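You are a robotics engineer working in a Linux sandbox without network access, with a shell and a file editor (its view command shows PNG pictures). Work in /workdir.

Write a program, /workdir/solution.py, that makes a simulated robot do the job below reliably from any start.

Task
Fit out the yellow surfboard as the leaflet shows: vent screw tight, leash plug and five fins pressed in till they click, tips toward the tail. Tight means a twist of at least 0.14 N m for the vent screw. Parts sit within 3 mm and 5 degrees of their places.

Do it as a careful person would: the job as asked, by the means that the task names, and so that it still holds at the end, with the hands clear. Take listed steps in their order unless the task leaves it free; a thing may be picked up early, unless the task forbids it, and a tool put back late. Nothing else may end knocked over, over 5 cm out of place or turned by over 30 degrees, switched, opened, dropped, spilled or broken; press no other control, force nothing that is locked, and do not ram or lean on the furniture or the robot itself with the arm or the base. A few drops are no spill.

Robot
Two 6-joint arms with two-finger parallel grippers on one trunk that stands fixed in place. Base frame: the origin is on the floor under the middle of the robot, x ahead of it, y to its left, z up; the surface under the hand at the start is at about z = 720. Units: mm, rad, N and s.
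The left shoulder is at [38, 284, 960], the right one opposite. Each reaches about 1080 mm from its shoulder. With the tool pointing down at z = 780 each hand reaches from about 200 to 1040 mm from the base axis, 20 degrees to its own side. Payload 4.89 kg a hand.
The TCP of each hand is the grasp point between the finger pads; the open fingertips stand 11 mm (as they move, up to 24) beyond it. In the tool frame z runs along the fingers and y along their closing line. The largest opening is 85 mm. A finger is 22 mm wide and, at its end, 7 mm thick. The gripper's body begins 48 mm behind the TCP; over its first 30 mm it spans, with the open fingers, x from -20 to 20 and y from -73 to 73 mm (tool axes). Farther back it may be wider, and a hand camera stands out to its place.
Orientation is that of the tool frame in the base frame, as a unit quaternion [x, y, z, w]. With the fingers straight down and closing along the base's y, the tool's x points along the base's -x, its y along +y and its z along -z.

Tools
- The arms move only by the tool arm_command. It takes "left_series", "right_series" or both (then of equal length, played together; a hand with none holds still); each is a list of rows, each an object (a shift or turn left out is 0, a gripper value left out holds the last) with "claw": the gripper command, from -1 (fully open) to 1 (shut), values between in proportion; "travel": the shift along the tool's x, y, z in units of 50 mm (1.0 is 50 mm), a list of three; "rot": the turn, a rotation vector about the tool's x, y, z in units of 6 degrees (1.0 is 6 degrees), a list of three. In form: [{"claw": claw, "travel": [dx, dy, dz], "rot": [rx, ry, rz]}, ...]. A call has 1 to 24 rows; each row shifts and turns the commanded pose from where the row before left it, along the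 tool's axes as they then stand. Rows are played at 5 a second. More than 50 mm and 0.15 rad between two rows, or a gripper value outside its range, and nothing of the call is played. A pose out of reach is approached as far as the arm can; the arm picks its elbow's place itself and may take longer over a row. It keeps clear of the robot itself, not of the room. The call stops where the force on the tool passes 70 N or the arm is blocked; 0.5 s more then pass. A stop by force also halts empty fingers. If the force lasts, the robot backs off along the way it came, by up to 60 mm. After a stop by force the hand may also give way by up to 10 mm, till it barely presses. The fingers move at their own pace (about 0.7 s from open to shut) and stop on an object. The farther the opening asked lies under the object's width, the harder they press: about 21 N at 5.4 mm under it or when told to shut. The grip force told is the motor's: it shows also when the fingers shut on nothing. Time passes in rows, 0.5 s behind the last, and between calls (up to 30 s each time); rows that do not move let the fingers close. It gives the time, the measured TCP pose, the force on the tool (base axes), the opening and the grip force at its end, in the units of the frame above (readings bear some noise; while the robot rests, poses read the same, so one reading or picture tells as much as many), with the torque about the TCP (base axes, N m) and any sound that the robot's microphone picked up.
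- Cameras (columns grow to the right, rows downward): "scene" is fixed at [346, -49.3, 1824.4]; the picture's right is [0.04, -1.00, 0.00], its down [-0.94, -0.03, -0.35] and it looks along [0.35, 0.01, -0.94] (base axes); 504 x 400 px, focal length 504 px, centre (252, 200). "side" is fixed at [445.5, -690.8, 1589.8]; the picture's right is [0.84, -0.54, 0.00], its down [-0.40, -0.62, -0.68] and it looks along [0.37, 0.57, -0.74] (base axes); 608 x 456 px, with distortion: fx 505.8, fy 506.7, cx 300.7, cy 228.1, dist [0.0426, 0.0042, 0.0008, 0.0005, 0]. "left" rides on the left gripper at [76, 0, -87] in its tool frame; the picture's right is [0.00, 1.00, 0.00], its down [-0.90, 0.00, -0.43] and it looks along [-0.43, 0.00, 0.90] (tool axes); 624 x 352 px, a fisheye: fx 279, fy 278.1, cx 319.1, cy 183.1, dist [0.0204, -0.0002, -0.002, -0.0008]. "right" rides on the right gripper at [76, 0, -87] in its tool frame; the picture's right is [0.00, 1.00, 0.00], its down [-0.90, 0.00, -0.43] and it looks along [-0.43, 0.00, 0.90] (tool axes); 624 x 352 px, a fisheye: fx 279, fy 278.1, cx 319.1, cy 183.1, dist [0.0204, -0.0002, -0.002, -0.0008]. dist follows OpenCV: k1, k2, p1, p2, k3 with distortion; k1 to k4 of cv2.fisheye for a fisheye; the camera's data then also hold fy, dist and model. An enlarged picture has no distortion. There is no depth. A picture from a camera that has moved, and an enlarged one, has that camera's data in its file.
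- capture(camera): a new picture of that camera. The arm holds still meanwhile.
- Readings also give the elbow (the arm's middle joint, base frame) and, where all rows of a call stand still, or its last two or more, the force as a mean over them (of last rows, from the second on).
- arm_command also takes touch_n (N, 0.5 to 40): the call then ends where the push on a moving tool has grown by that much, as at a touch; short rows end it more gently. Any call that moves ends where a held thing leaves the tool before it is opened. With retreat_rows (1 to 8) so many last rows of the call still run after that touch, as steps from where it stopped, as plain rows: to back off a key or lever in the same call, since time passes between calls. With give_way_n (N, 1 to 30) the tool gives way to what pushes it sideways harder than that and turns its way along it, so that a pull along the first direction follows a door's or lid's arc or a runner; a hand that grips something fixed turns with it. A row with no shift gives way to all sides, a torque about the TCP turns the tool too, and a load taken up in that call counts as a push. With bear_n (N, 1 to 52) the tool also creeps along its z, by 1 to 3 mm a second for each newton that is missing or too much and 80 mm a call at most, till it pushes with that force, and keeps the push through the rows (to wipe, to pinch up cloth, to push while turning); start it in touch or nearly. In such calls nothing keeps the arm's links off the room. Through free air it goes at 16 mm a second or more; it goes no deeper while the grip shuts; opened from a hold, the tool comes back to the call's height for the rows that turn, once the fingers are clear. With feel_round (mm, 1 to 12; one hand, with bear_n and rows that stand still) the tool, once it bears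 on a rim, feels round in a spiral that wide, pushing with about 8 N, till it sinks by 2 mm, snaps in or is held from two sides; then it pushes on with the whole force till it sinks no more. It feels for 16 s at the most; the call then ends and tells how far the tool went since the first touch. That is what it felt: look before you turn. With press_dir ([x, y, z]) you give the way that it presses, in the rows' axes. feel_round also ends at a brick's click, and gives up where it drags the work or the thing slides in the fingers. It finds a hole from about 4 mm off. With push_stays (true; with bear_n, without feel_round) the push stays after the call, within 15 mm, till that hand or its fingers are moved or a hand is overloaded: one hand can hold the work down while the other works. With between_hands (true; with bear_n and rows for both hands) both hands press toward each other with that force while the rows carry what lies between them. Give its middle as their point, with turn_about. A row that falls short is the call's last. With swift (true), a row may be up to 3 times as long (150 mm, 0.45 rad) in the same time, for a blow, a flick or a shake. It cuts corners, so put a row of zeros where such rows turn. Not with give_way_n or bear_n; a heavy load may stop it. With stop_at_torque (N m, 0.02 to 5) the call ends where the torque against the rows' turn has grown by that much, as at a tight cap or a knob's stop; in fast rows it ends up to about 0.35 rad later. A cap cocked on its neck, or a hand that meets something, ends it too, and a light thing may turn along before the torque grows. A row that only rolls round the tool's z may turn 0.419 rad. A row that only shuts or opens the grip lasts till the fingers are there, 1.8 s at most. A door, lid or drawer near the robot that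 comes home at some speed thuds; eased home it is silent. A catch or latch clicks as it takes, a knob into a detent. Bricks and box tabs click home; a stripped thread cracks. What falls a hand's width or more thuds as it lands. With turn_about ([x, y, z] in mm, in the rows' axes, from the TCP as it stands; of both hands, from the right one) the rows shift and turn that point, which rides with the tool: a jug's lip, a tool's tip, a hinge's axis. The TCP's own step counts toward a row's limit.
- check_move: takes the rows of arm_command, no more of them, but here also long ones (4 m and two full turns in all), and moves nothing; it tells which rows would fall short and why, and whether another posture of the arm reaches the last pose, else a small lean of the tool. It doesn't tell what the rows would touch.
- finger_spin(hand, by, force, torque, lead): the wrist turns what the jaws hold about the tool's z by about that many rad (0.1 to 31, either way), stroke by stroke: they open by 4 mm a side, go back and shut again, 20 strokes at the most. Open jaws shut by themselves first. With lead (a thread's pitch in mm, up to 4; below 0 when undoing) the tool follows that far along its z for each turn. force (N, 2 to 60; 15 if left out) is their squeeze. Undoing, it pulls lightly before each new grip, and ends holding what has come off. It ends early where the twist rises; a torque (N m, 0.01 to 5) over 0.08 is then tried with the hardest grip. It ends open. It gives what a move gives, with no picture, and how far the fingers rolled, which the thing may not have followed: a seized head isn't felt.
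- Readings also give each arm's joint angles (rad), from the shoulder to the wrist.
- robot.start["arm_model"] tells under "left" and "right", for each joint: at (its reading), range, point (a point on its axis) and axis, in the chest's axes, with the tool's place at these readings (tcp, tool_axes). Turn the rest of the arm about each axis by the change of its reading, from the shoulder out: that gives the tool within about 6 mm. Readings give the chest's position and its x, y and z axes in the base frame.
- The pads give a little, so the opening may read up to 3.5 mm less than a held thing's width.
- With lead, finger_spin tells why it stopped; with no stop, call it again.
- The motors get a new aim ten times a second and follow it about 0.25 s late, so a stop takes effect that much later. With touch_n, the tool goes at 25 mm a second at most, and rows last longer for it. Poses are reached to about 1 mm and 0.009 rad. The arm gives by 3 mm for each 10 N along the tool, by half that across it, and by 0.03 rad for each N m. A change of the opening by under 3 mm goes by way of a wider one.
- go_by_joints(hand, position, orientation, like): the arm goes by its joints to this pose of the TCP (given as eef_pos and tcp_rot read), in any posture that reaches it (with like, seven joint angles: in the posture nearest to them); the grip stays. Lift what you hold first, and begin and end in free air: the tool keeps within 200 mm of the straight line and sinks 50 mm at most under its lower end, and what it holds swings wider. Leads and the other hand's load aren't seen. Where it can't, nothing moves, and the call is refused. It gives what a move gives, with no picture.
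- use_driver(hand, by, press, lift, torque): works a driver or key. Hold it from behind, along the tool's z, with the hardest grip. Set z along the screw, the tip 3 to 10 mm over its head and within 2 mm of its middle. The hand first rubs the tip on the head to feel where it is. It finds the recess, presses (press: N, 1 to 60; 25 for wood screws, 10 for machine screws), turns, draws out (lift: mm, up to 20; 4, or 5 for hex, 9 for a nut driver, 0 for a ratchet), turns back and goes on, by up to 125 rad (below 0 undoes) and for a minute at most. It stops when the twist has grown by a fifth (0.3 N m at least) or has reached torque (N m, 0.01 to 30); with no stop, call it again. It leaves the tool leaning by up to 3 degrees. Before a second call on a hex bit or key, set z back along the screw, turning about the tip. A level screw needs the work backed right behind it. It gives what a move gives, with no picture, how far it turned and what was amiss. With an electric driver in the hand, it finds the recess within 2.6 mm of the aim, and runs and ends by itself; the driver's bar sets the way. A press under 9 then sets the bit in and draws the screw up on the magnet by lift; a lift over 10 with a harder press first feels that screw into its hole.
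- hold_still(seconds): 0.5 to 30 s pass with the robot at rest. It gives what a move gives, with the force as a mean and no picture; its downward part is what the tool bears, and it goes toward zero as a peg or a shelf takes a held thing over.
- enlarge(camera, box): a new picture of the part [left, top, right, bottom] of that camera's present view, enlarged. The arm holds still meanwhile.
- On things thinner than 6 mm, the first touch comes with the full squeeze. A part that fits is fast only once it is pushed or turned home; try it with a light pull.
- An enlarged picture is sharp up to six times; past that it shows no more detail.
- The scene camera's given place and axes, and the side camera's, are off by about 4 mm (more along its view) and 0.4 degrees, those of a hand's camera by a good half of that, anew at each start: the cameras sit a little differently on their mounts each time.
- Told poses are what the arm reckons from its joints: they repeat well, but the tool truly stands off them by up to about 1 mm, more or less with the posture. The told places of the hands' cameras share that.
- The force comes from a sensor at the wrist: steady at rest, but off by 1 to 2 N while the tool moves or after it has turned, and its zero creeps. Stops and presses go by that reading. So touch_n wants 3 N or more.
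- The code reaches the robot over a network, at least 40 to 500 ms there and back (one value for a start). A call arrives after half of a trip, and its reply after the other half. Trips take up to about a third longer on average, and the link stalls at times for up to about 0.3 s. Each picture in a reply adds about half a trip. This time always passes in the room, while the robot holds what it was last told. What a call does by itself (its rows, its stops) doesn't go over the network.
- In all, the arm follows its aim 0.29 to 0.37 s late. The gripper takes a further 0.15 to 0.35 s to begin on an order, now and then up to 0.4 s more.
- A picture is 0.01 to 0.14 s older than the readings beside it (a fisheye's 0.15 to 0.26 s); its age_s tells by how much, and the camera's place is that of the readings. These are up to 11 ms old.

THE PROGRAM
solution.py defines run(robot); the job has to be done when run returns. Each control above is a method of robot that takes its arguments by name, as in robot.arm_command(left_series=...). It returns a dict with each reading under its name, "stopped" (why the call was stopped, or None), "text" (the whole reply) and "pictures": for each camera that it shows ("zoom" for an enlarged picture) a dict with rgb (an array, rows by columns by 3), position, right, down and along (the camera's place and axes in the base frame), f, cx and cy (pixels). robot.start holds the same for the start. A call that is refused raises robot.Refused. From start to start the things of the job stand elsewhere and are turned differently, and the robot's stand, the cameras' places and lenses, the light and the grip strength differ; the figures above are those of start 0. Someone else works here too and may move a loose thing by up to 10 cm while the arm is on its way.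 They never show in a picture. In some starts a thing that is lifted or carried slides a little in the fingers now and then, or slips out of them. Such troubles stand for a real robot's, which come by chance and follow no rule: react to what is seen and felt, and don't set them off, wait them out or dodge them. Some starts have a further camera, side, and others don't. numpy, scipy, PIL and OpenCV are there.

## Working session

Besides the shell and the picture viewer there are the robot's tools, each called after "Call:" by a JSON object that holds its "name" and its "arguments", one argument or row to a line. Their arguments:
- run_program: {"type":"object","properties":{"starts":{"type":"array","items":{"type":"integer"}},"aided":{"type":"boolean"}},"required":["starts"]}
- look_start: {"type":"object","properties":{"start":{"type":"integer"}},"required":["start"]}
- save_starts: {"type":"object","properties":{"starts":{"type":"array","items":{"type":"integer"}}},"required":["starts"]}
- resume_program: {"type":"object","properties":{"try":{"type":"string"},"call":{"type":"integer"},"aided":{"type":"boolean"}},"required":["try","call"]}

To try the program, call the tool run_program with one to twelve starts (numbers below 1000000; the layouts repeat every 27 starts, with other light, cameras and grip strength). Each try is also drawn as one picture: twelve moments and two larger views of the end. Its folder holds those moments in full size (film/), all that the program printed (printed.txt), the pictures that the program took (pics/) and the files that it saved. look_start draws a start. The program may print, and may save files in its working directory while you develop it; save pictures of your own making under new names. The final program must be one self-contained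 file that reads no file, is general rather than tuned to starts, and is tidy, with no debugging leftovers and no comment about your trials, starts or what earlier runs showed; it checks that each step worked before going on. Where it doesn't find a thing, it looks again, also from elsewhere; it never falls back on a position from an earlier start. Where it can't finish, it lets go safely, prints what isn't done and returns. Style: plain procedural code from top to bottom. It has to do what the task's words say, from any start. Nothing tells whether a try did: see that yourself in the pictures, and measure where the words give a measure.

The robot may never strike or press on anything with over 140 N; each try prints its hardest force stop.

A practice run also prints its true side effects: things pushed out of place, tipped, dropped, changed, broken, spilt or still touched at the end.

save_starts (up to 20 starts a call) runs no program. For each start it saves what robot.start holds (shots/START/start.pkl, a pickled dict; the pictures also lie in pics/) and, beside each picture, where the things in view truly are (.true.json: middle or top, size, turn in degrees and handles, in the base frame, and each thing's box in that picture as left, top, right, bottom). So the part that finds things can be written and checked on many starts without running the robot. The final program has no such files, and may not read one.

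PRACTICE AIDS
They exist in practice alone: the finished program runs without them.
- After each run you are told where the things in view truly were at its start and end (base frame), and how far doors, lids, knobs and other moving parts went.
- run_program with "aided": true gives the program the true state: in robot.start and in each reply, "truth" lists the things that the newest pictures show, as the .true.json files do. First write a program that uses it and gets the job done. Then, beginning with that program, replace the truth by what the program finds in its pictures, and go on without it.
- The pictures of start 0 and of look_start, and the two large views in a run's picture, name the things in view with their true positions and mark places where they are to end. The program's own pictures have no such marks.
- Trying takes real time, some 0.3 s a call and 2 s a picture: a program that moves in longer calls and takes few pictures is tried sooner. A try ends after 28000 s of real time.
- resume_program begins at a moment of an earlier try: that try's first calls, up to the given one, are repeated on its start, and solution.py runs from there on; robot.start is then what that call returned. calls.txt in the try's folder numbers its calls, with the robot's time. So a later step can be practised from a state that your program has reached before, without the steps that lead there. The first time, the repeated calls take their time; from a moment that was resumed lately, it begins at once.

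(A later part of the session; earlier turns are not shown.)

```bash
cd /workdir/dev && cat p4_*.py p5_*.py
```

```text
# ---------------------------------------------------------------- keeping clear of things

SPOKES = unit([spoke for spoke in product((-1, 0, 1), repeat=3) if any(spoke)])


def solid(*corner_sets):
    """A convex body, as planes that touch it from all sides and a ball round it."""
    corners = np.vstack(corner_sets)
    normals = np.vstack([np.unique(ConvexHull(corners).equations[:, :3].round(2), axis=0), SPOKES])
    normals, centre = unit(normals), (corners.min(0) + corners.max(0)) / 2
    return normals, (corners @ normals.T).max(0), centre, np.linalg.norm(corners - centre, axis=1).max()


def make_solids(kind):
    if kind in ROUNDS:
        return [solid(piece) for piece in SHAPES[kind]]
    return [solid(*SHAPES[kind][first:last]) for first, last in ((0, 1), (1, 4), (4, 8), (8, 12))]


def make_filling(kind):
    """Balls that stand in for a part while it is carried."""
    if kind in ROUNDS:
        radius, height, shank, length = ROUNDS[kind]
        rims = [ring(radius - 4, 4, 10), ring(radius - 4, height - 4, 10), ring(shank - 4, 4 - length, 6)]
        return np.column_stack([np.vstack(rims), np.full(26, 4.0)])
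    tab, height = FINS[kind]
    bars = [bar([4 - tab / 2, 0, 4 - TAB_DEPTH], [tab / 2 - 4, 0, 4 - TAB_DEPTH], 4, 2.5)]
    for z in np.linspace(4, height - 2, 8):
        front, rear = blade_edges(kind, z)
        bars.append(bar([min(front + 4, rear - 4), 0, z], [rear - 4, 0, z], 4, 3))
    return np.vstack(bars)


SOLIDS = {kind: make_solids(kind) for kind in SHAPES}
SOLIDS["board"] = [solid([[x, side * y, z] for x, y in BOARD_RAIL for side in (1, -1) for z in (0, TABLE_Z - DECK_Z)]),
                   solid(plate(50, 420, 0) - 379 * X, plate(50, 420, 12) - 379 * X)]
SOLIDS["holder"] = [solid(plate(*HOLDER_SIZE, 0), plate(*HOLDER_SIZE, TABLE_Z - HOLDER_TOP))]
SOLIDS["leaflet"] = [solid(sheet([-8, 305], [-220, 220]) - 8 * X, [[200, -220, 0], [200, 220, 0]])]
FILLINGS = {kind: make_filling(kind) for kind in SHAPES}


def things(but=None):
    """Name and pose of all that stands on the table, as far as it is known."""
    fixed = [(name, world[name]) for name in ("board", "holder", "leaflet") if world.get(name) is not None]
    return fixed + [(part["kind"], part["pose"]) for part in world["parts"] if part["pose"] is not None and part is not but]


def clearance(balls, among, least=60.0):
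    """The smallest distance of the balls from the table and from these things, up to a limit."""
    least = min(least, (balls[:, 2] - balls[:, 3]).min() - TABLE_Z)
    for name, pose in among:
        local = (balls[:, :3] - pose[:3, 3]) @ pose[:3, :3]
        for normals, offsets, centre, radius in SOLIDS[name]:
            near = ((local - centre) ** 2).sum(1) < (balls[:, 3] + radius + max(least, 0)) ** 2
            if near.any():
                least = min(least, ((local[near] @ normals.T - offsets).max(1) - balls[near, 3]).min())
    return least


def between(balls, others):
    return (cdist(balls[:, :3], others[:, :3]) - balls[:, 3:] - others[:, 3]).min()


def body(hand, pose, width, load=None):
    """Balls of the arm, the hand and its load (kind, pose in the hand); None where the arm cannot take the pose."""
    joints = joints_for(hand, pose)
    if joints is None:
        return None
    balls, corners = placed(pose, hand_balls(round(width))), arm_frames(hand, joints)[1]
    if between(balls, bar(corners[2], corners[3], 50)) < 30:
        return None
    return np.vstack([balls, arm_balls(corners)] + ([placed(pose @ load[1], FILLINGS[load[0]])] if load else []))


def load_of(hand):
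    part = world["holds"][hand]
    return (part["kind"], inverse(part["grip"]["pose"])) if part else None


def held_pose(hand):
    return tool_pose(hand) @ load_of(hand)[1]


def body_now(hand, with_load=True):
    balls = [hand_now(hand), arm_balls(arm_frames(hand, arm_joints(hand))[1])]
    if with_load and load_of(hand):
        balls.append(placed(held_pose(hand), FILLINGS[load_of(hand)[0]]))
    return np.vstack(balls)


def room(hand, pose, width, among, load=None, other=None):
    """How much room the arm has in this pose among these things and the other arm's balls."""
    balls = body(hand, pose, width, load)
    if balls is None:
        return -np.inf
    return clearance(balls, among, 60.0 if other is None else min(60.0, between(balls, other)))


# ---------------------------------------------------------------- moving

def pointing_down(position, camera_azimuth):
    return frame(position, -Z, np.cross(-Z, heading(camera_azimuth)))


PARKED = {hand: pointing_down([480, 560 * SIDE[hand], 1050], 180) for hand in HANDS}


def exits(hand, pose):
    """The pose itself, and places to which the hand may draw back from it before it swings away."""
    inward = unit((arm_base(hand) - pose[:3, 3]) * [1, 1, 0])
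    ways = (0 * Z, 35 * Z, 70 * Z, -70 * pose[:3, 2], 120 * Z, 100 * Z + 70 * inward, 200 * Z + 50 * inward,
            240 * Z + 180 * inward)
    return [shifted(pose, way) for way in ways]


def route(hand, goal, width):
    """A clear path for the hand from where it is to the goal, or None."""
    among, load, other = things(), load_of(hand), body_now(OTHER[hand])
    step = 32 if load else 44

    def free(poses, margin):
        return all(room(hand, pose, width, among, load, other) >= margin for pose in poses)

    def ways_out(end, margin):
        here = room(hand, end, width, among, load, other)
        return [(out, joints_for(hand, out)) for out in exits(hand, end)
                if free([out], margin) and free(line(end, out, 15), min(margin, here) - 2)]

    def leg(start, end):
        return line(start, end, step) + [end] if apart(start, end)[0] > 1 else []

    def length(pair):
        (out, out_joints), (into, into_joints) = pair
        return apart(start, out)[0] + apart(into, goal)[0] + 300 * np.abs(into_joints - out_joints).max()

    start = commanded[hand]
    for margin in (18, 9) if load else (30, 15, 6):
        pairs = sorted(product(ways_out(start, margin) or [], ways_out(goal, margin)), key=length)
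        for (out, out_joints), (into, into_joints) in pairs:
            swing = joint_line(hand, out_joints, into_joints, min(step, 2 * margin))
            if free(swing[len(swing) // 2::len(swing)] + swing, margin):
                return leg(start, out) + joint_line(hand, out_joints, into_joints, step) + [into] + leg(into, goal)
    return None


def check_hold(hand):
    """Raises Trouble if the part that the hand held has left it."""
    part = world["holds"][hand]
    if part and gap(hand) < 0.3 * part["gap"]:
        world["holds"][hand] = None
        part.update(pose=None, sure=False)
        raise Trouble(f"the {part['kind']} left the fingers")


def move(robot, hand, path, width=None, **options):
    """Moves one hand. Gives True if a touch that was asked for ended the move; other stops are Trouble."""
    stopped = follow(robot, {hand: path}, None if width is None else {hand: width}, **options)
    for each in HANDS:
        check_hold(each)
    if stopped and not options:
        raise Trouble(f"the {hand} hand was stopped: {stopped}")
    return bool(stopped)


def glide(robot, hand, goal, step=20.0, width=None):
    """Moves straight through free air, and brings the commanded pose in line with the measured one."""
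    move(robot, hand, line(commanded[hand], goal, step) + [goal], width)
    arrive(hand)


def arrive(hand):
    shift, twist = difference(commanded[hand], tool_pose(hand))
    far = np.linalg.norm(shift) > 8
    share = 1.0 if far else 0.6
    commanded[hand] = make_pose(commanded[hand][:3, 3] + share * shift,
                                Rotation.from_rotvec(share * twist).as_matrix() @ commanded[hand][:3, :3])
    if far:
        raise Trouble(f"the {hand} hand fell short")


def travel(robot, hand, goal, width=None):
    """Takes the hand to a pose along a clear path; the other arm makes way if it has to."""
    widest, other = max(gap(hand), width or 0), OTHER[hand]
    there = body(hand, goal, widest, load_of(hand))
    if there is None:
        raise Trouble(f"the {hand} hand cannot get there")
    yields = not world["holds"][other] and not parked(other) and goal is not PARKED[hand]
    path = None if between(there, body_now(other)) < (25 if yields else 3) else route(hand, goal, widest)
    if path is None and yields:
        park(robot, other)
        path = route(hand, goal, widest)
    if path is None:
        raise Trouble(f"no clear way for the {hand} hand")
    move(robot, hand, path, width)
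    arrive(hand)


def parked(hand):
    return apart(tool_pose(hand), PARKED[hand])[0] < 10


def park(robot, hand):
    if not parked(hand):
        travel(robot, hand, PARKED[hand])


# ---------------------------------------------------------------- finding the board, the holder and the leaflet

GRAIN = 5.0
PLAN = np.stack(np.meshgrid(np.arange(420, 1220, GRAIN), np.arange(-560, 640, GRAIN), [0.0]), -1)[:, :, 0]
LOOKOUTS = [("right", 640, -220), ("left", 640, 180), ("right", 800, -200), ("left", 800, 120), ("right", 700, 0)]


def overviews(robot):
    """Pictures of the whole table, from one place after another."""
    for hand in HANDS:
        park(robot, hand)
    for camera in world["lens"]:
        if camera not in HANDS:
            yield capture(robot, camera)
    for hand, x, y in LOOKOUTS:
        park(robot, OTHER[hand])
        travel(robot, hand, pointing_down([x, y, 1060], 180) @ turn(Y, -20), 85)
        yield capture(robot, hand)


def from_above(view, kind, z):
    """A plan of where this colour shows, if all of it lay at height z."""
    pixels = project(view, PLAN + z * Z)
    return sample(evidence(view, kind), pixels) * in_picture(view, pixels)


def stencil(outlines, degrees, rim):
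    """A filter that gives 1 where the turned outlines are filled and a rim round them is empty."""
    half = int((max(np.linalg.norm(corners, axis=1).max() for corners in outlines) + 1.5 * rim) / GRAIN)
    inside = np.zeros((2 * half + 1, 2 * half + 1), np.uint8)
    for corners in outlines:
        cv2.fillConvexPoly(inside, np.int32((apply(turn(Z, degrees), corners)[:, :2] / GRAIN + half) * 8), 1, shift=3)
    around = cv2.dilate(inside, np.ones((3, 3), np.uint8), iterations=int(rim / GRAIN)) - inside
    return np.float32(inside / inside.sum() - around / around.sum())


def best_match(layers, z, needed):
    """The pose at which the layers (plan, outlines, rim, weight) match best, if they match well enough."""
    def score_at(degrees):
        scores = sum(weight * cv2.filter2D(plan, -1, stencil(outlines, degrees, rim), borderType=cv2.BORDER_CONSTANT)
                     for plan, outlines, rim, weight in layers) / sum(layer[3] for layer in layers)
        return scores.max(), degrees, np.unravel_index(scores.argmax(), scores.shape)

    rough = max(score_at(degrees) for degrees in range(-180, 180, 6))[1]
    score, degrees, cell = max(score_at(degrees) for degrees in range(rough - 4, rough + 5))
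    return shifted(turn(Z, degrees), PLAN[cell] + z * Z) if score > needed else None


def find_board(view):
    """The board, by the pattern of its dark sockets."""
    return best_match([(-from_above(view, "board", DECK_Z), FLANGES, 10, 1)], DECK_Z, 0.35)


def slot_in_holder(index):
    return make_pose([HOLDER_SLOT_X, HOLDER_SLOTS[index][1], 0])


def find_holder(view):
    """The holder, by its wood and the row of coloured fins that are still in it."""
    wood, layers = from_above(view, "holder", HOLDER_TOP), []
    for kind, (tab, height) in FINS.items():
        outlines = [apply(slot_in_holder(part["slot"]), plate(0.8 * tab, 16, 0))
                    for part in world["parts"] if part["kind"] == kind and part["slot"] is not None]
        if outlines:
            layers.append((from_above(view, kind, HOLDER_TOP + 0.3 * height), outlines, 60, 1))
            wood = np.maximum(wood, from_above(view, kind, HOLDER_TOP))
    return best_match(layers + [(wood, [plate(*HOLDER_SIZE, 0)], 15, 3)], HOLDER_TOP, 0.45)


def find_leaflet(view):
    """The leaflet, by the pale rim of its sheet."""
    def rim(out):
        ups, acrosses = np.linspace(20, 277, 7), np.linspace(-190, 190, 11)
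        return np.vstack([sheet([-out], acrosses), sheet(ups, [-210 - out, 210 + out]), sheet([297 + out], acrosses[::2])])

    places = PLAN[::2, 80::2].reshape(-1, 1, 3) + TABLE_Z * Z
    pale, best = cv2.GaussianBlur(evidence(view, "pale"), (0, 0), 1.5), (0.3, None)
    for degrees in range(-39, 40, 3):
        inner, outer = (project(view, places + apply(turn(Z, degrees), rim(out))) for out in (-9, 10))
        steps = np.clip(sample(pale, inner) - sample(pale, outer), -1, 1) * in_picture(view, inner) * in_picture(view, outer)
        scores = steps.mean(1)
        if scores.max() > best[0]:
            best = scores.max(), shifted(turn(Z, degrees), places[scores.argmax(), 0])
    return best[1]


def set_holder(pose):
    world["holder"] = pose
    for part in world["parts"]:
        if part["slot"] is not None:
            part.update(pose=pose @ slot_in_holder(part["slot"]), sure=False)


def survey(robot):
    """Finds the large things, looking from more places until all are found."""
    for view in overviews(robot):
        for name, find in (("board", find_board), ("holder", find_holder), ("leaflet", find_leaflet)):
            if world[name] is None:
                world[name] = find(view)
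        if all(world[name] is not None for name in ("board", "holder", "leaflet")):
            break
    if world["board"] is None or world["holder"] is None:
        raise Trouble("the board or the fin holder is nowhere to be seen")
    set_holder(world["holder"])
    for part in world["parts"]:
        if part["kind"] in ROUNDS:
            for place in candidates(view, part)[:1]:
                part["pose"] = resting(part["kind"], turn(Z, 0), place - 12 * Z)


# ---------------------------------------------------------------- calibrating the cameras on the board

def fit_board(views, board, mount, mount_freedom, board_freedom, reach):
    """Fits the board's pose and the offset of the camera that took the views to the rims of the sockets."""
    def state(step):
        offset = mount + (step * scale)[:6]
        return [dict(view, pose=nudged(view["told"], offset)) for view in views], nudged(board, (step * scale)[6:]), offset

    def errors(step):
        moved, pose, _ = state(step)
        return np.concatenate([misfit(view, pose, match) for view, match in zip(moved, matches)])

    scale = np.concatenate([mount_freedom, board_freedom]) * np.tile(np.repeat([1, np.pi / 180], 3), 2)
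    step = np.zeros(12)
    for reach_now in np.geomspace(reach, 1.0, 5):
        moved, pose, _ = state(step)
        matches = [match_edges(view, pose, reach_now) for view in moved]
        step = robust_steps(errors, step, max(0.3, reach_now / 3))
    moved, pose, offset = state(step)
    return pose, offset, support(moved, pose)


def calibrate(robot, hand):
    """Looks at the sockets from four sides, to learn how the hand's camera sits and where this arm finds the board."""
    target = apply(world["board"], [-130 if hand == "left" else -80, 0, 0])
    inward = unit((arm_base(hand) - target) * [1, 1, 0])
    home = np.degrees(np.arctan2(inward[1], inward[0]))
    views = []
    for azimuth, elevation in ((-70, 65), (0, 88), (0, 45), (70, 65)):
        toward = bearing(home + azimuth, elevation)
        poses = [looking(target + 240 * toward + nearer * inward, target, heading(home + azimuth)) for nearer in range(0, 250, 30)]
        poses = [pose for pose in poses if room(hand, pose, 85, things()) > 35]
        if poses:
            travel(robot, hand, poses[0], 85)
            views.append(aimed(capture(robot, hand), "socket", FLANGES))
    for reach in (14, 25):
        board, mount, share = fit_board(views, world["board"], np.zeros(6), [3, 3, 3, 0.4, 0.4, 0.4], [10, 10, 1, 0.02, 0.02, 2], reach)
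        if len(views) >= 3 and share > 0.6:
            world["board"], world["board_by"][hand], world["mount"][hand] = board, board, mount
            return
    raise Trouble(f"the {hand} camera cannot make out the sockets")
```

```bash
cd /workdir/dev && cat p6_*.py p7_*.py
```

```text
# ---------------------------------------------------------------- finding and measuring the parts

LEANING = {"vent screw": 48, "leash plug": 60}  # tilt at which a round part rests on its head's rim and its shank


def middle(kind):
    return np.array([0, 0, 0.3 * FINS[kind][1] if kind in FINS else 3])


def extent(kind):
    return 0.62 * FINS[kind][1] + 17 if kind in FINS else 21


def surface_under(point):
    probe = np.array([[point[0], point[1], TABLE_Z + 15, 0]])
    for name, height in (("board", DECK_Z), ("holder", HOLDER_TOP)):
        if clearance(probe, [(name, world[name])]) < 0:
            return height
    return TABLE_Z


def resting(kind, attitude, place):
    """The part in this attitude, with its middle over the place and its lowest corner on it."""
    shift = place - apply(attitude, middle(kind))
    shift[2] = place[2] - apply(attitude, np.vstack(SHAPES[kind]))[:, 2].min()
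    return shifted(attitude, shift)


def in_sight(eye, point, among, robot_balls):
    along = np.arange(6, np.linalg.norm(eye - point) - 30, 4)[:, None]
    ray = np.hstack([point + along * unit(eye - point), 0 * along])
    return clearance(ray, among, 1.0) > 0 and between(ray, robot_balls) > 0


def covered(view, part, centre):
    """A mask of what the hands and the other parts hide of this part, or of what could be taken for it."""
    mask, eye = blank(view), view["pose"][:3, 3]
    for hand in HANDS:
        draw_balls(view, hand_now(hand), mask)
    for other in world["parts"]:
        if other is not part and other["pose"] is not None:
            toward = apply(other["pose"], middle(other["kind"])) - eye
            nearer = np.linalg.norm(toward) < np.linalg.norm(centre - eye)
            if unit(toward) @ view["pose"][:3, 2] > 0.7 and (nearer or other["kind"] == part["kind"]):
                mask |= cv2.dilate(draw_pieces(view, SHAPES[other["kind"]], other["pose"], blank(view)), np.ones((7, 7)))
    return mask


def look_at(robot, camera, part, centre, radius):
    view = close_up(robot, camera, centre, radius)
    return aimed(view, part["kind"], None, covered(view, part, centre), surface_under(centre) - 1.5)


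def viewpoint(hand, points, part, distances, elevations, dislike):
    """The handiest pose from which the hand's camera has a free view of the points, or None."""
    target, now, options = points.mean(0), arm_joints(hand), []
    for distance, elevation, azimuth, side in product(distances, elevations, range(0, 360, 20), (0, 60, -60, 180)):
        toward = bearing(azimuth, elevation)
        pose = looking(target + distance * toward, target, apply(turn(toward, side), heading(azimuth)))
        joints = joints_for(hand, pose)
        if joints is not None and dislike(toward) < np.inf:
            cost = 0.5 * np.abs(joints - now).max() + dislike(toward) + distance / 400 + 0.2 * part["tried"][azimuth]
            options.append((cost, len(options), azimuth, pose))
    other, bare, among = body_now(OTHER[hand]), body_now(OTHER[hand], False), things(but=part)
    for _, _, azimuth, pose in sorted(options):
        eye = apply(pose, CAMERA_IN_TOOL[:3, 3])
        if all(in_sight(eye, point, among, bare) for point in points) and room(hand, pose, 85, things(), None, other) > 40:
            part["tried"][azimuth] += 1
            return pose
    return None


def two_views(robot, part, centre, radius):
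    """Close pictures of a place from two directions, by whichever hand gets there."""
    def dislike(toward):
        angles = [angle_between(toward, view["pose"][:3, 3] - centre) for view in views]
        return np.inf if angles and min(angles) < 35 else sum(abs(angle - 60) / 100 for angle in angles)

    views = []
    for hand in sorted(HANDS, key=lambda hand: np.linalg.norm(centre - arm_base(hand)) - 100 * (hand == "left")):
        if np.linalg.norm(tool_pose(OTHER[hand])[:3, 3] - centre) < 350:
            park(robot, OTHER[hand])
        while len(views) < 2:
            pose = viewpoint(hand, centre[None], part, (170 + radius, 250 + radius), (45, 60, 75), dislike)
            if pose is None:
                break
            travel(robot, hand, pose, 85)
            views.append(look_at(robot, hand, part, centre, radius))
        if len(views) == 2:
            return views
    raise Trouble(f"no clear view of the {part['kind']}")


def candidates(view, part):
    """Places on the table, the holder or the deck where a view shows something like this part, the likeliest first."""
    kind, found = part["kind"], []
    eye, among = view["pose"][:3, 3], things(but=part)
    robot_balls = np.vstack([body_now(hand) for hand in HANDS])
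    image = cv2.GaussianBlur(evidence(view, kind), (0, 0),
                             2.5 / pixel_size(view, world["board"][:3, 3]))
    for surface in (TABLE_Z, HOLDER_TOP, DECK_Z):
        pixels = project(view, PLAN + (surface + 12) * Z)
        plan = cv2.GaussianBlur(sample(image, pixels), (0, 0), 0.3 * extent(kind) / GRAIN)
        around = np.sort([ndimage.shift(plan, way[:2] / GRAIN, order=0, mode="nearest") for way in ring(1.4 * extent(kind), 0, 12)], axis=0)
        blobs = (plan - around[-2]) * in_picture(view, pixels, 8)
        for cell in np.argwhere((blobs == ndimage.maximum_filter(blobs, 7)) & (blobs > 0.1)):
            place = PLAN[tuple(cell)] + (surface + 12) * Z
            if (surface_under(place) == surface and clearance(np.append(place, 0)[None], among) > 2
                    and in_sight(eye, place, among, robot_balls)):
                found.append((blobs[tuple(cell)] / (1 + np.sum((place - world["holder"][:3, 3]) ** 2) / 500 ** 2), place))
    return [place for _, place in sorted(found, key=lambda candidate: -candidate[0])]


def round_guesses(views, kind, place):
    """Likely poses of a round part near a place: upright, upside down, leaning or lying."""
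    ground = np.append(place[:2], surface_under(place))
    attitudes = [turn(Y, 0), turn(Y, 180)] + [turn(Z, azimuth) @ turn(Y, tilt)
                                              for tilt in (LEANING[kind], 90) for azimuth in range(0, 360, 15)]
    shifts = np.stack(np.meshgrid(np.arange(-21, 22, 1.5), np.arange(-21, 22, 1.5), [0]), -1).reshape(-1, 3)
    return scan(views, [resting(kind, attitude, ground) for attitude in attitudes], shifts, 1.0)[:6]


def fin_guesses(views, kind, place):
    """Likely poses of a fin in any attitude near a place, by how its patch of colour is filled."""
    patches = []
    for view in views:
        count, labels, stats, centres = cv2.connectedComponentsWithStats(np.uint8(evidence(view, kind) > 0.4) & 1 - view["hidden"])
        if count < 2:
            return []
        off = np.linalg.norm(centres[1:] - project(view, place), axis=1) * pixel_size(view, place)
        best = 1 + np.argmax(stats[1:, 4] / (30 + off) ** 2)
        patches.append((cv2.GaussianBlur(np.float32(labels == best), (0, 0), 2 / pixel_size(view, place)), centres[best], stats[best, 4]))
    places = place + np.stack(np.meshgrid(*[np.arange(-60, 61, 3.0)] * 3), -1).reshape(-1, 3)
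    centre = places[np.argmin(sum(((project(view, places) - patch[1]) ** 2).sum(1) for view, patch in zip(views, patches)))]
    points, area = fin_area(kind, 0.1 * FINS[kind][1])
    turns = Rotation.random(12000, random_state=1).as_matrix()
    scores = np.zeros(len(turns))
    for view, (patch, _, pixels) in zip(views, patches):
        filled = sample(patch, project(view, centre + (points - points.mean(0)) @ turns.transpose(0, 2, 1))).mean(1)
        shown = area * (np.abs(turns[:, :, 1] @ unit(centre - view["pose"][:3, 3])) + 0.08)
        scores += filled * shown / ((1 - filled) * shown + pixels * pixel_size(view, centre) ** 2)
    guesses = []
    for index in np.argsort(-scores)[:200]:
        pose = make_pose(centre, turns[index]) @ make_pose(-points.mean(0))
        if all(apart(pose, guess)[1] > 20 for guess in guesses):
            guesses.append(pose)
    return guesses[:8]


def measure(views, part, place):
    """The pose of a part near a place that fits the views best, and the share of its outline that they bear out."""
    kind, before = part["kind"], [] if part["pose"] is None else [part["pose"]]
    if kind in FINS:
        return best_fit(views, before + fin_guesses(views, kind, place), [15] * 6, 8, enough=0.8)
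    guesses = round_guesses(views, kind, place)
    settled = best_fit(views, guesses, [4, 4, 2, 0.3, 0.3, 12], 3, make_pose(place))
    propped = best_fit(views, before + guesses, [4, 4, 4, 20, 20, 0], 4)
    return propped if propped[0] > settled[0] + 0.15 else settled


def examine(robot, part, place):
    """Looks closely at a place. If the part is there, notes its pose and gives True."""
    share, pose = measure(two_views(robot, part, place, extent(part["kind"]) + 25), part, place)
    if share > 0.55:
        part.update(pose=pose if part["kind"] in FINS else levelled(pose), sure=True)
    return share > 0.55


def levelled(pose):
    """A round part's pose, turned about its axis so that its y axis lies level."""
    return frame(pose[:3, 3], pose[:3, 2], np.cross(Z, pose[:3, 2]) + 1e-3 * Y)


def examine_holder(robot):
    """Measures the holder by the fins that stand in it. Gives whether they are there."""
    fins = [part for part in world["parts"] if part["slot"] is not None]
    centre = np.mean([apply(part["pose"], middle(part["kind"])) for part in fins], axis=0)
    views = []
    for view in two_views(robot, fins[len(fins) // 2], centre + 25 * Z, 70 + 15 * len(fins)):
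        for kind in {part["kind"] for part in fins}:
            blades = [apply(slot_in_holder(part["slot"]), piece) for part in fins if part["kind"] == kind
                      for piece in SHAPES[kind][1:]]
            views.append(aimed(view, kind, blades))
    guesses = [shifted(world["holder"], way) for way in (0 * X, 14 * X, -14 * X, 14 * Y, -14 * Y)]
    share, pose = best_fit(views, guesses, [15, 15, 1, 0.05, 0.05, 4], 14, enough=0.6)
    if share > 0.4:
        set_holder(pose)
        for part in fins:
            part["sure"] = True
    return share > 0.4


def locate_in_holder(robot, part):
    """Makes sure of a fin's place in the holder, which may have been moved."""
    if part["sure"] or examine_holder(robot):
        return
    for view in overviews(robot):
        holder = find_holder(view)
        if holder is not None:
            set_holder(holder)
            if examine_holder(robot):
                return
    part.update(slot=None, pose=None)
    raise Trouble(f"the {part['kind']} is not in the holder")


def locate(robot, part):
    """Finds a loose part: where it was last, or else on pictures from more and more places."""
    tried = []
    if part["pose"] is not None:
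        if part["sure"] or examine(robot, part, apply(part["pose"], middle(part["kind"]))):
            return
        part["pose"] = None
    for view in overviews(robot):
        for place in candidates(view, part)[:2]:
            if all(np.linalg.norm(place - old) > 20 for old in tried):
                tried.append(place)
                if examine(robot, part, place):
                    return
    raise Trouble(f"the {part['kind']} is nowhere to be seen")


# ---------------------------------------------------------------- choosing grips
# A grip is the tool's pose in the part's frame, with the part's width there and the opening to come in with.

MID_AIR = make_pose([0, 0, 2000])
HOVER = 20.0
STAGING = [(-45, -55), (-165, -40), (-45, 55)]


def make_grip(style, point, approach, closing, depth, width, spare, cost):
    """The fingertips go by depth beyond the point."""
    pose = frame(point, approach, closing) @ make_pose([0, 0, depth - fingertip(width)])
    return {"style": style, "pose": pose, "width": width, "open": min(width + 2 * spare, 85), "cost": cost}


def round_grips(kind):
    radius, height, _, length = ROUNDS[kind]
    for spin in range(0, 360, 15):
        across = heading(spin + 90)
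        for spare in (8, 4):
            yield make_grip("axial", Z * height / 2, -Z, across, height / 2 - 3.2, 2 * radius, spare, 0.6 - spare / 15)
        for lean, side, depth in product((15, 30, 45, 60, 75, 90, 120, 135, 150, 180), (1, -1), (7, 4)):
            cost = 1.5 - depth / 14 + abs(np.sin(np.radians(lean))) / 2
            yield make_grip(f"lean {lean} {side} {depth}", Z * height / 2, -bearing(spin, 90 - lean), side * across, depth,
                            2 * radius, 6, cost)
        for side in (1, -1):
            yield make_grip(f"ends {side}", Z * (height - length) / 2, heading(spin), side * Z, 7, height + length, 6, 3)


def fin_grips(kind):
    tab, height = FINS[kind]
    cells, area = fin_area(kind, 2.5)
    thickest = np.abs(cells[:, 0] - np.dot([0.65, 0.35], blade_edges(kind, cells[:, 2]))) < 2
    for point, lean, side in product(fin_area(kind, 0.13 * height)[0], range(-180, 180, 15), (1, -1)):
        grip = make_grip("faces", point, -bearing(0, 90 + lean), side * Y, 12, 6, 7, 0)
        x, _, z = apply(inverse(grip["pose"]), cells).T
        pad = (np.abs(x) < 11) & (z < 24) & (z > -12)
        if pad.mean() * area > 380:
            centre = cells[pad].mean(0)
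            grip["cost"] = (0.05 * abs(centre[0]) + centre[2] / height + 0.01 * abs(lean) + 1.2 - pad.mean() * area / 700
                            + 0.4 * (not thickest[pad].any()))
            yield grip
    front, rear = np.array([blade_edges(kind, 0.45 * height)[0], 0, 0.45 * height]), np.array([0.345 * (tab + 11), 0, 0.33 * height])
    spans = [(-X * tab / 2 - 13 * Z, X * tab / 2 - 13 * Z, 2)] * (tab < 75) + [(front, rear, 3)]
    for (start, end, cost), face, side, lean in product(spans, (1, -1), (1, -1), (0, 20, -20)):
        closing = unit(end - start)
        yield make_grip("edges", (start + end) / 2, apply(turn(closing, lean), face * Y), side * closing,
                        2 - abs(lean) / 6, np.linalg.norm(end - start), 9, cost + abs(lean) / 20)


@lru_cache(maxsize=None)
def grips(kind):
    """All grips that leave the part itself room between the open fingers, the best first."""
    made = round_grips(kind) if kind in ROUNDS else fin_grips(kind)
    fitting = [grip for grip in made if grip["style"] == "edges"
               or clearance(placed(MID_AIR @ grip["pose"], hand_balls(round(grip["open"]))), [(kind, MID_AIR)]) > 3]
    return sorted(fitting, key=lambda grip: grip["cost"])


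def backed(pose, by):
    return shifted(pose, -by * pose[:3, 2])


def strain(hand, checks, other=None):
    """What speaks against these (pose, opening, things): little room, or joints near their ends. Infinite if ruled out."""
    cost = 0.0
    for pose, width, among in checks:
        space = room(hand, pose, width, among, None, other)
        if space < 1:
            return np.inf
        joints = joints_for(hand, pose)
        slack = np.minimum(joints - JOINT_LOW, JOINT_HIGH - joints).min()
        cost = max(cost, 0.2 * max(0, 6 - space) + 3 * max(0, 0.3 - slack))
    return cost


def pick_strain(hand, part, grip):
    tool, others = part["pose"] @ grip["pose"], things(but=part)
    if tool[2, 2] > -0.3:
        return np.inf
    among = others if grip["style"] == "edges" else things()
    return strain(hand, [(tool, grip["width"], others)] + [(backed(tool, by), grip["open"], among) for by in (0, 50, 17, 34)]
                  + [(shifted(tool, by * Z), grip["width"], others) for by in (25, 60)])


def place_strain(hand, part, grip, pose, lift):
    """The strain of setting the part down in this pose, coming from so far above, and of letting go."""
    tool, others = pose @ grip["pose"], things(but=part)
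    if tool[2, 2] > -0.3:
        return np.inf
    return strain(hand, [(backed(tool, by), grip["open"], others) for by in (0, 50)]
                  + [(shifted(tool, by * Z), grip["width"], others) for by in (0, lift)])


def socket_for(hand, part, grip, step, spins=None):
    """The strain of fitting the part with this grip, and the seat as it suits the hand best."""
    kind = part["kind"]
    crooked = np.linalg.norm(inverse(grip["pose"])[:2, 3]) > 2.5 or angle_between(grip["pose"][:3, 2], -Z) > 5
    if grip["style"] not in ("faces", "axial") or (kind == "vent screw" and crooked):
        return np.inf, None
    options = []
    for spin in spins or ((0,) if kind in FINS else range(0, 360, 30)):
        pose = seat(step, hand) @ turn(Z, spin)
        joints = joints_for(hand, pose @ grip["pose"])
        if joints is not None:
            cost = place_strain(hand, part, grip, shifted(pose, 3 * Z * (kind in ROUNDS)), depth_of(kind) + HOVER)
            options.append((cost + 0.1 * abs(joints[5]) * (kind in ROUNDS), pose))
    return min(options, key=lambda option: option[0], default=(np.inf, None))


def stage_for(hand, part, grip):
    """The strain and the pose for standing a round part upright on the deck."""
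    options = []
    for azimuth, (x, y) in product(range(0, 360, 20), STAGING if part["kind"] in ROUNDS else []):
        pose = resting(part["kind"], turn(Z, azimuth), apply(world["board_by"].get(hand, world["board"]), [x, y, 0]))
        cost, tool = place_strain(hand, part, grip, pose, HOVER), pose @ grip["pose"]
        if cost < np.inf:
            options.append((cost + 1 + tool[2, 2] + 0.1 * abs(joints_for(hand, tool)[5]), pose))
    return min(options, key=lambda option: option[0], default=(np.inf, None))


def fingers_clear(grip, taken):
    """Whether two hands can come and go with these grips on one part."""
    giving = np.vstack([placed(backed(grip["pose"], by), hand_balls(round(width)))
                        for by, width in ((0, grip["width"]), (0, grip["open"]), (25, grip["open"]))])
    return all(between(giving, placed(backed(taken["pose"], by), hand_balls(round(taken["open"])))) > 6 for by in (0, 25))


def meeting(giver, part, grip, taken):
    """The part's pose in the air at which one hand can pass it to the other with these grips, or None."""
    taker, kind = OTHER[giver], part["kind"]
    approaches = grip["pose"][:3, 2], taken["pose"][:3, 2]
    pair = frame(np.zeros(3), approaches[0] - approaches[1], approaches[0] + approaches[1] + 0.01 * grip["pose"][:3, 1])
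    others = things(but=part)
    ways = sorted(product((0, 25, -25, 50, -50), (0, 30, -30, 60, -60, 120, -120, 180), (0, 25, -25), (0, 90), (0, -120, 100), (900, 970)),
                  key=lambda way: sum(map(abs, way[:5])) + way[5])
    for azimuth, roll, pitch, nearer, aside, height in ways:
        place = world["board"][:3, 3] * [1, 1, 0] + [-30 - nearer, 50 + aside, height]
        pose = frame(place, bearing(azimuth - 90 * SIDE[giver], pitch), -Z) @ turn(Z, roll) @ inverse(pair) @ make_pose(-middle(kind))
        tools = [(giver, pose @ grip["pose"]), (taker, pose @ taken["pose"])]
        if all(joints_for(hand, backed(tool, by)) is not None for hand, tool in tools for by in (0, 60)):
            bodies = [body(hand, tool, 30) for hand, tool in tools]
            if (all(balls is not None for balls in bodies) and clearance(np.vstack(bodies + [placed(pose, FILLINGS[kind])]), others) > 22
                    and between(*(balls[balls[:, 3] > 30] for balls in bodies)) > 40
                    and all(strain(hand, [(backed(tool, by), 30, others) for by in (0, 60)]) < 0.4 for hand, tool in tools)):
                return pose
    return None


def pass_for(giver, part, grip, step, last):
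    """The grip with which the other hand is to take the part, and where; if last, one with which it can fit the part."""
    taker = OTHER[giver]
    firm = [taken for taken in grips(part["kind"]) if taken["style"] in ("faces", "axial")]
    if not last:
        firm.sort(key=lambda taken: apply(taken["pose"], 12 * Z)[2] + 5 * taken["cost"])
    for taken in firm:
        if fingers_clear(grip, taken) and (not last or socket_for(taker, part, taken, step)[0] < 1):
            pose = meeting(giver, part, grip, taken)
            if pose is not None:
                return taken, pose
    return None


def cheapest(part, outlook):
    """The hand and grip for which the grip, the picking and what has to follow cost least, or None."""
    best, known = (np.inf, None), {}
    for grip in grips(part["kind"]):
        for hand in HANDS:
            cost = grip["cost"] + 0.3 * part["tried"][hand, grip["style"]]
            key = hand, id(grip) if part["kind"] in FINS else grip["style"]
            if cost + known.get(key, 0) < best[0]:
                cost += pick_strain(hand, part, grip)
                if cost < best[0]:
                    known[key] = known[key] if key in known else outlook(hand, grip)
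                    best = min(best, (cost + known[key], (hand, grip)), key=lambda option: option[0])
    return best[1]


def choose_grip(part, step):
    """A hand and grip that can fit the part directly, or else by way of the deck or of the other hand."""
    def passing(last):
        return lambda hand, grip: 0 if pass_for(hand, part, grip, step, last) else np.inf

    for outlook in (lambda hand, grip: socket_for(hand, part, grip, step)[0],
                    lambda hand, grip: stage_for(hand, part, grip)[0], passing(True), passing(False)):
        choice = cheapest(part, outlook)
        if choice:
            return choice
    part["sure"] = False
    raise Trouble(f"no hand can get at the {part['kind']}")
```

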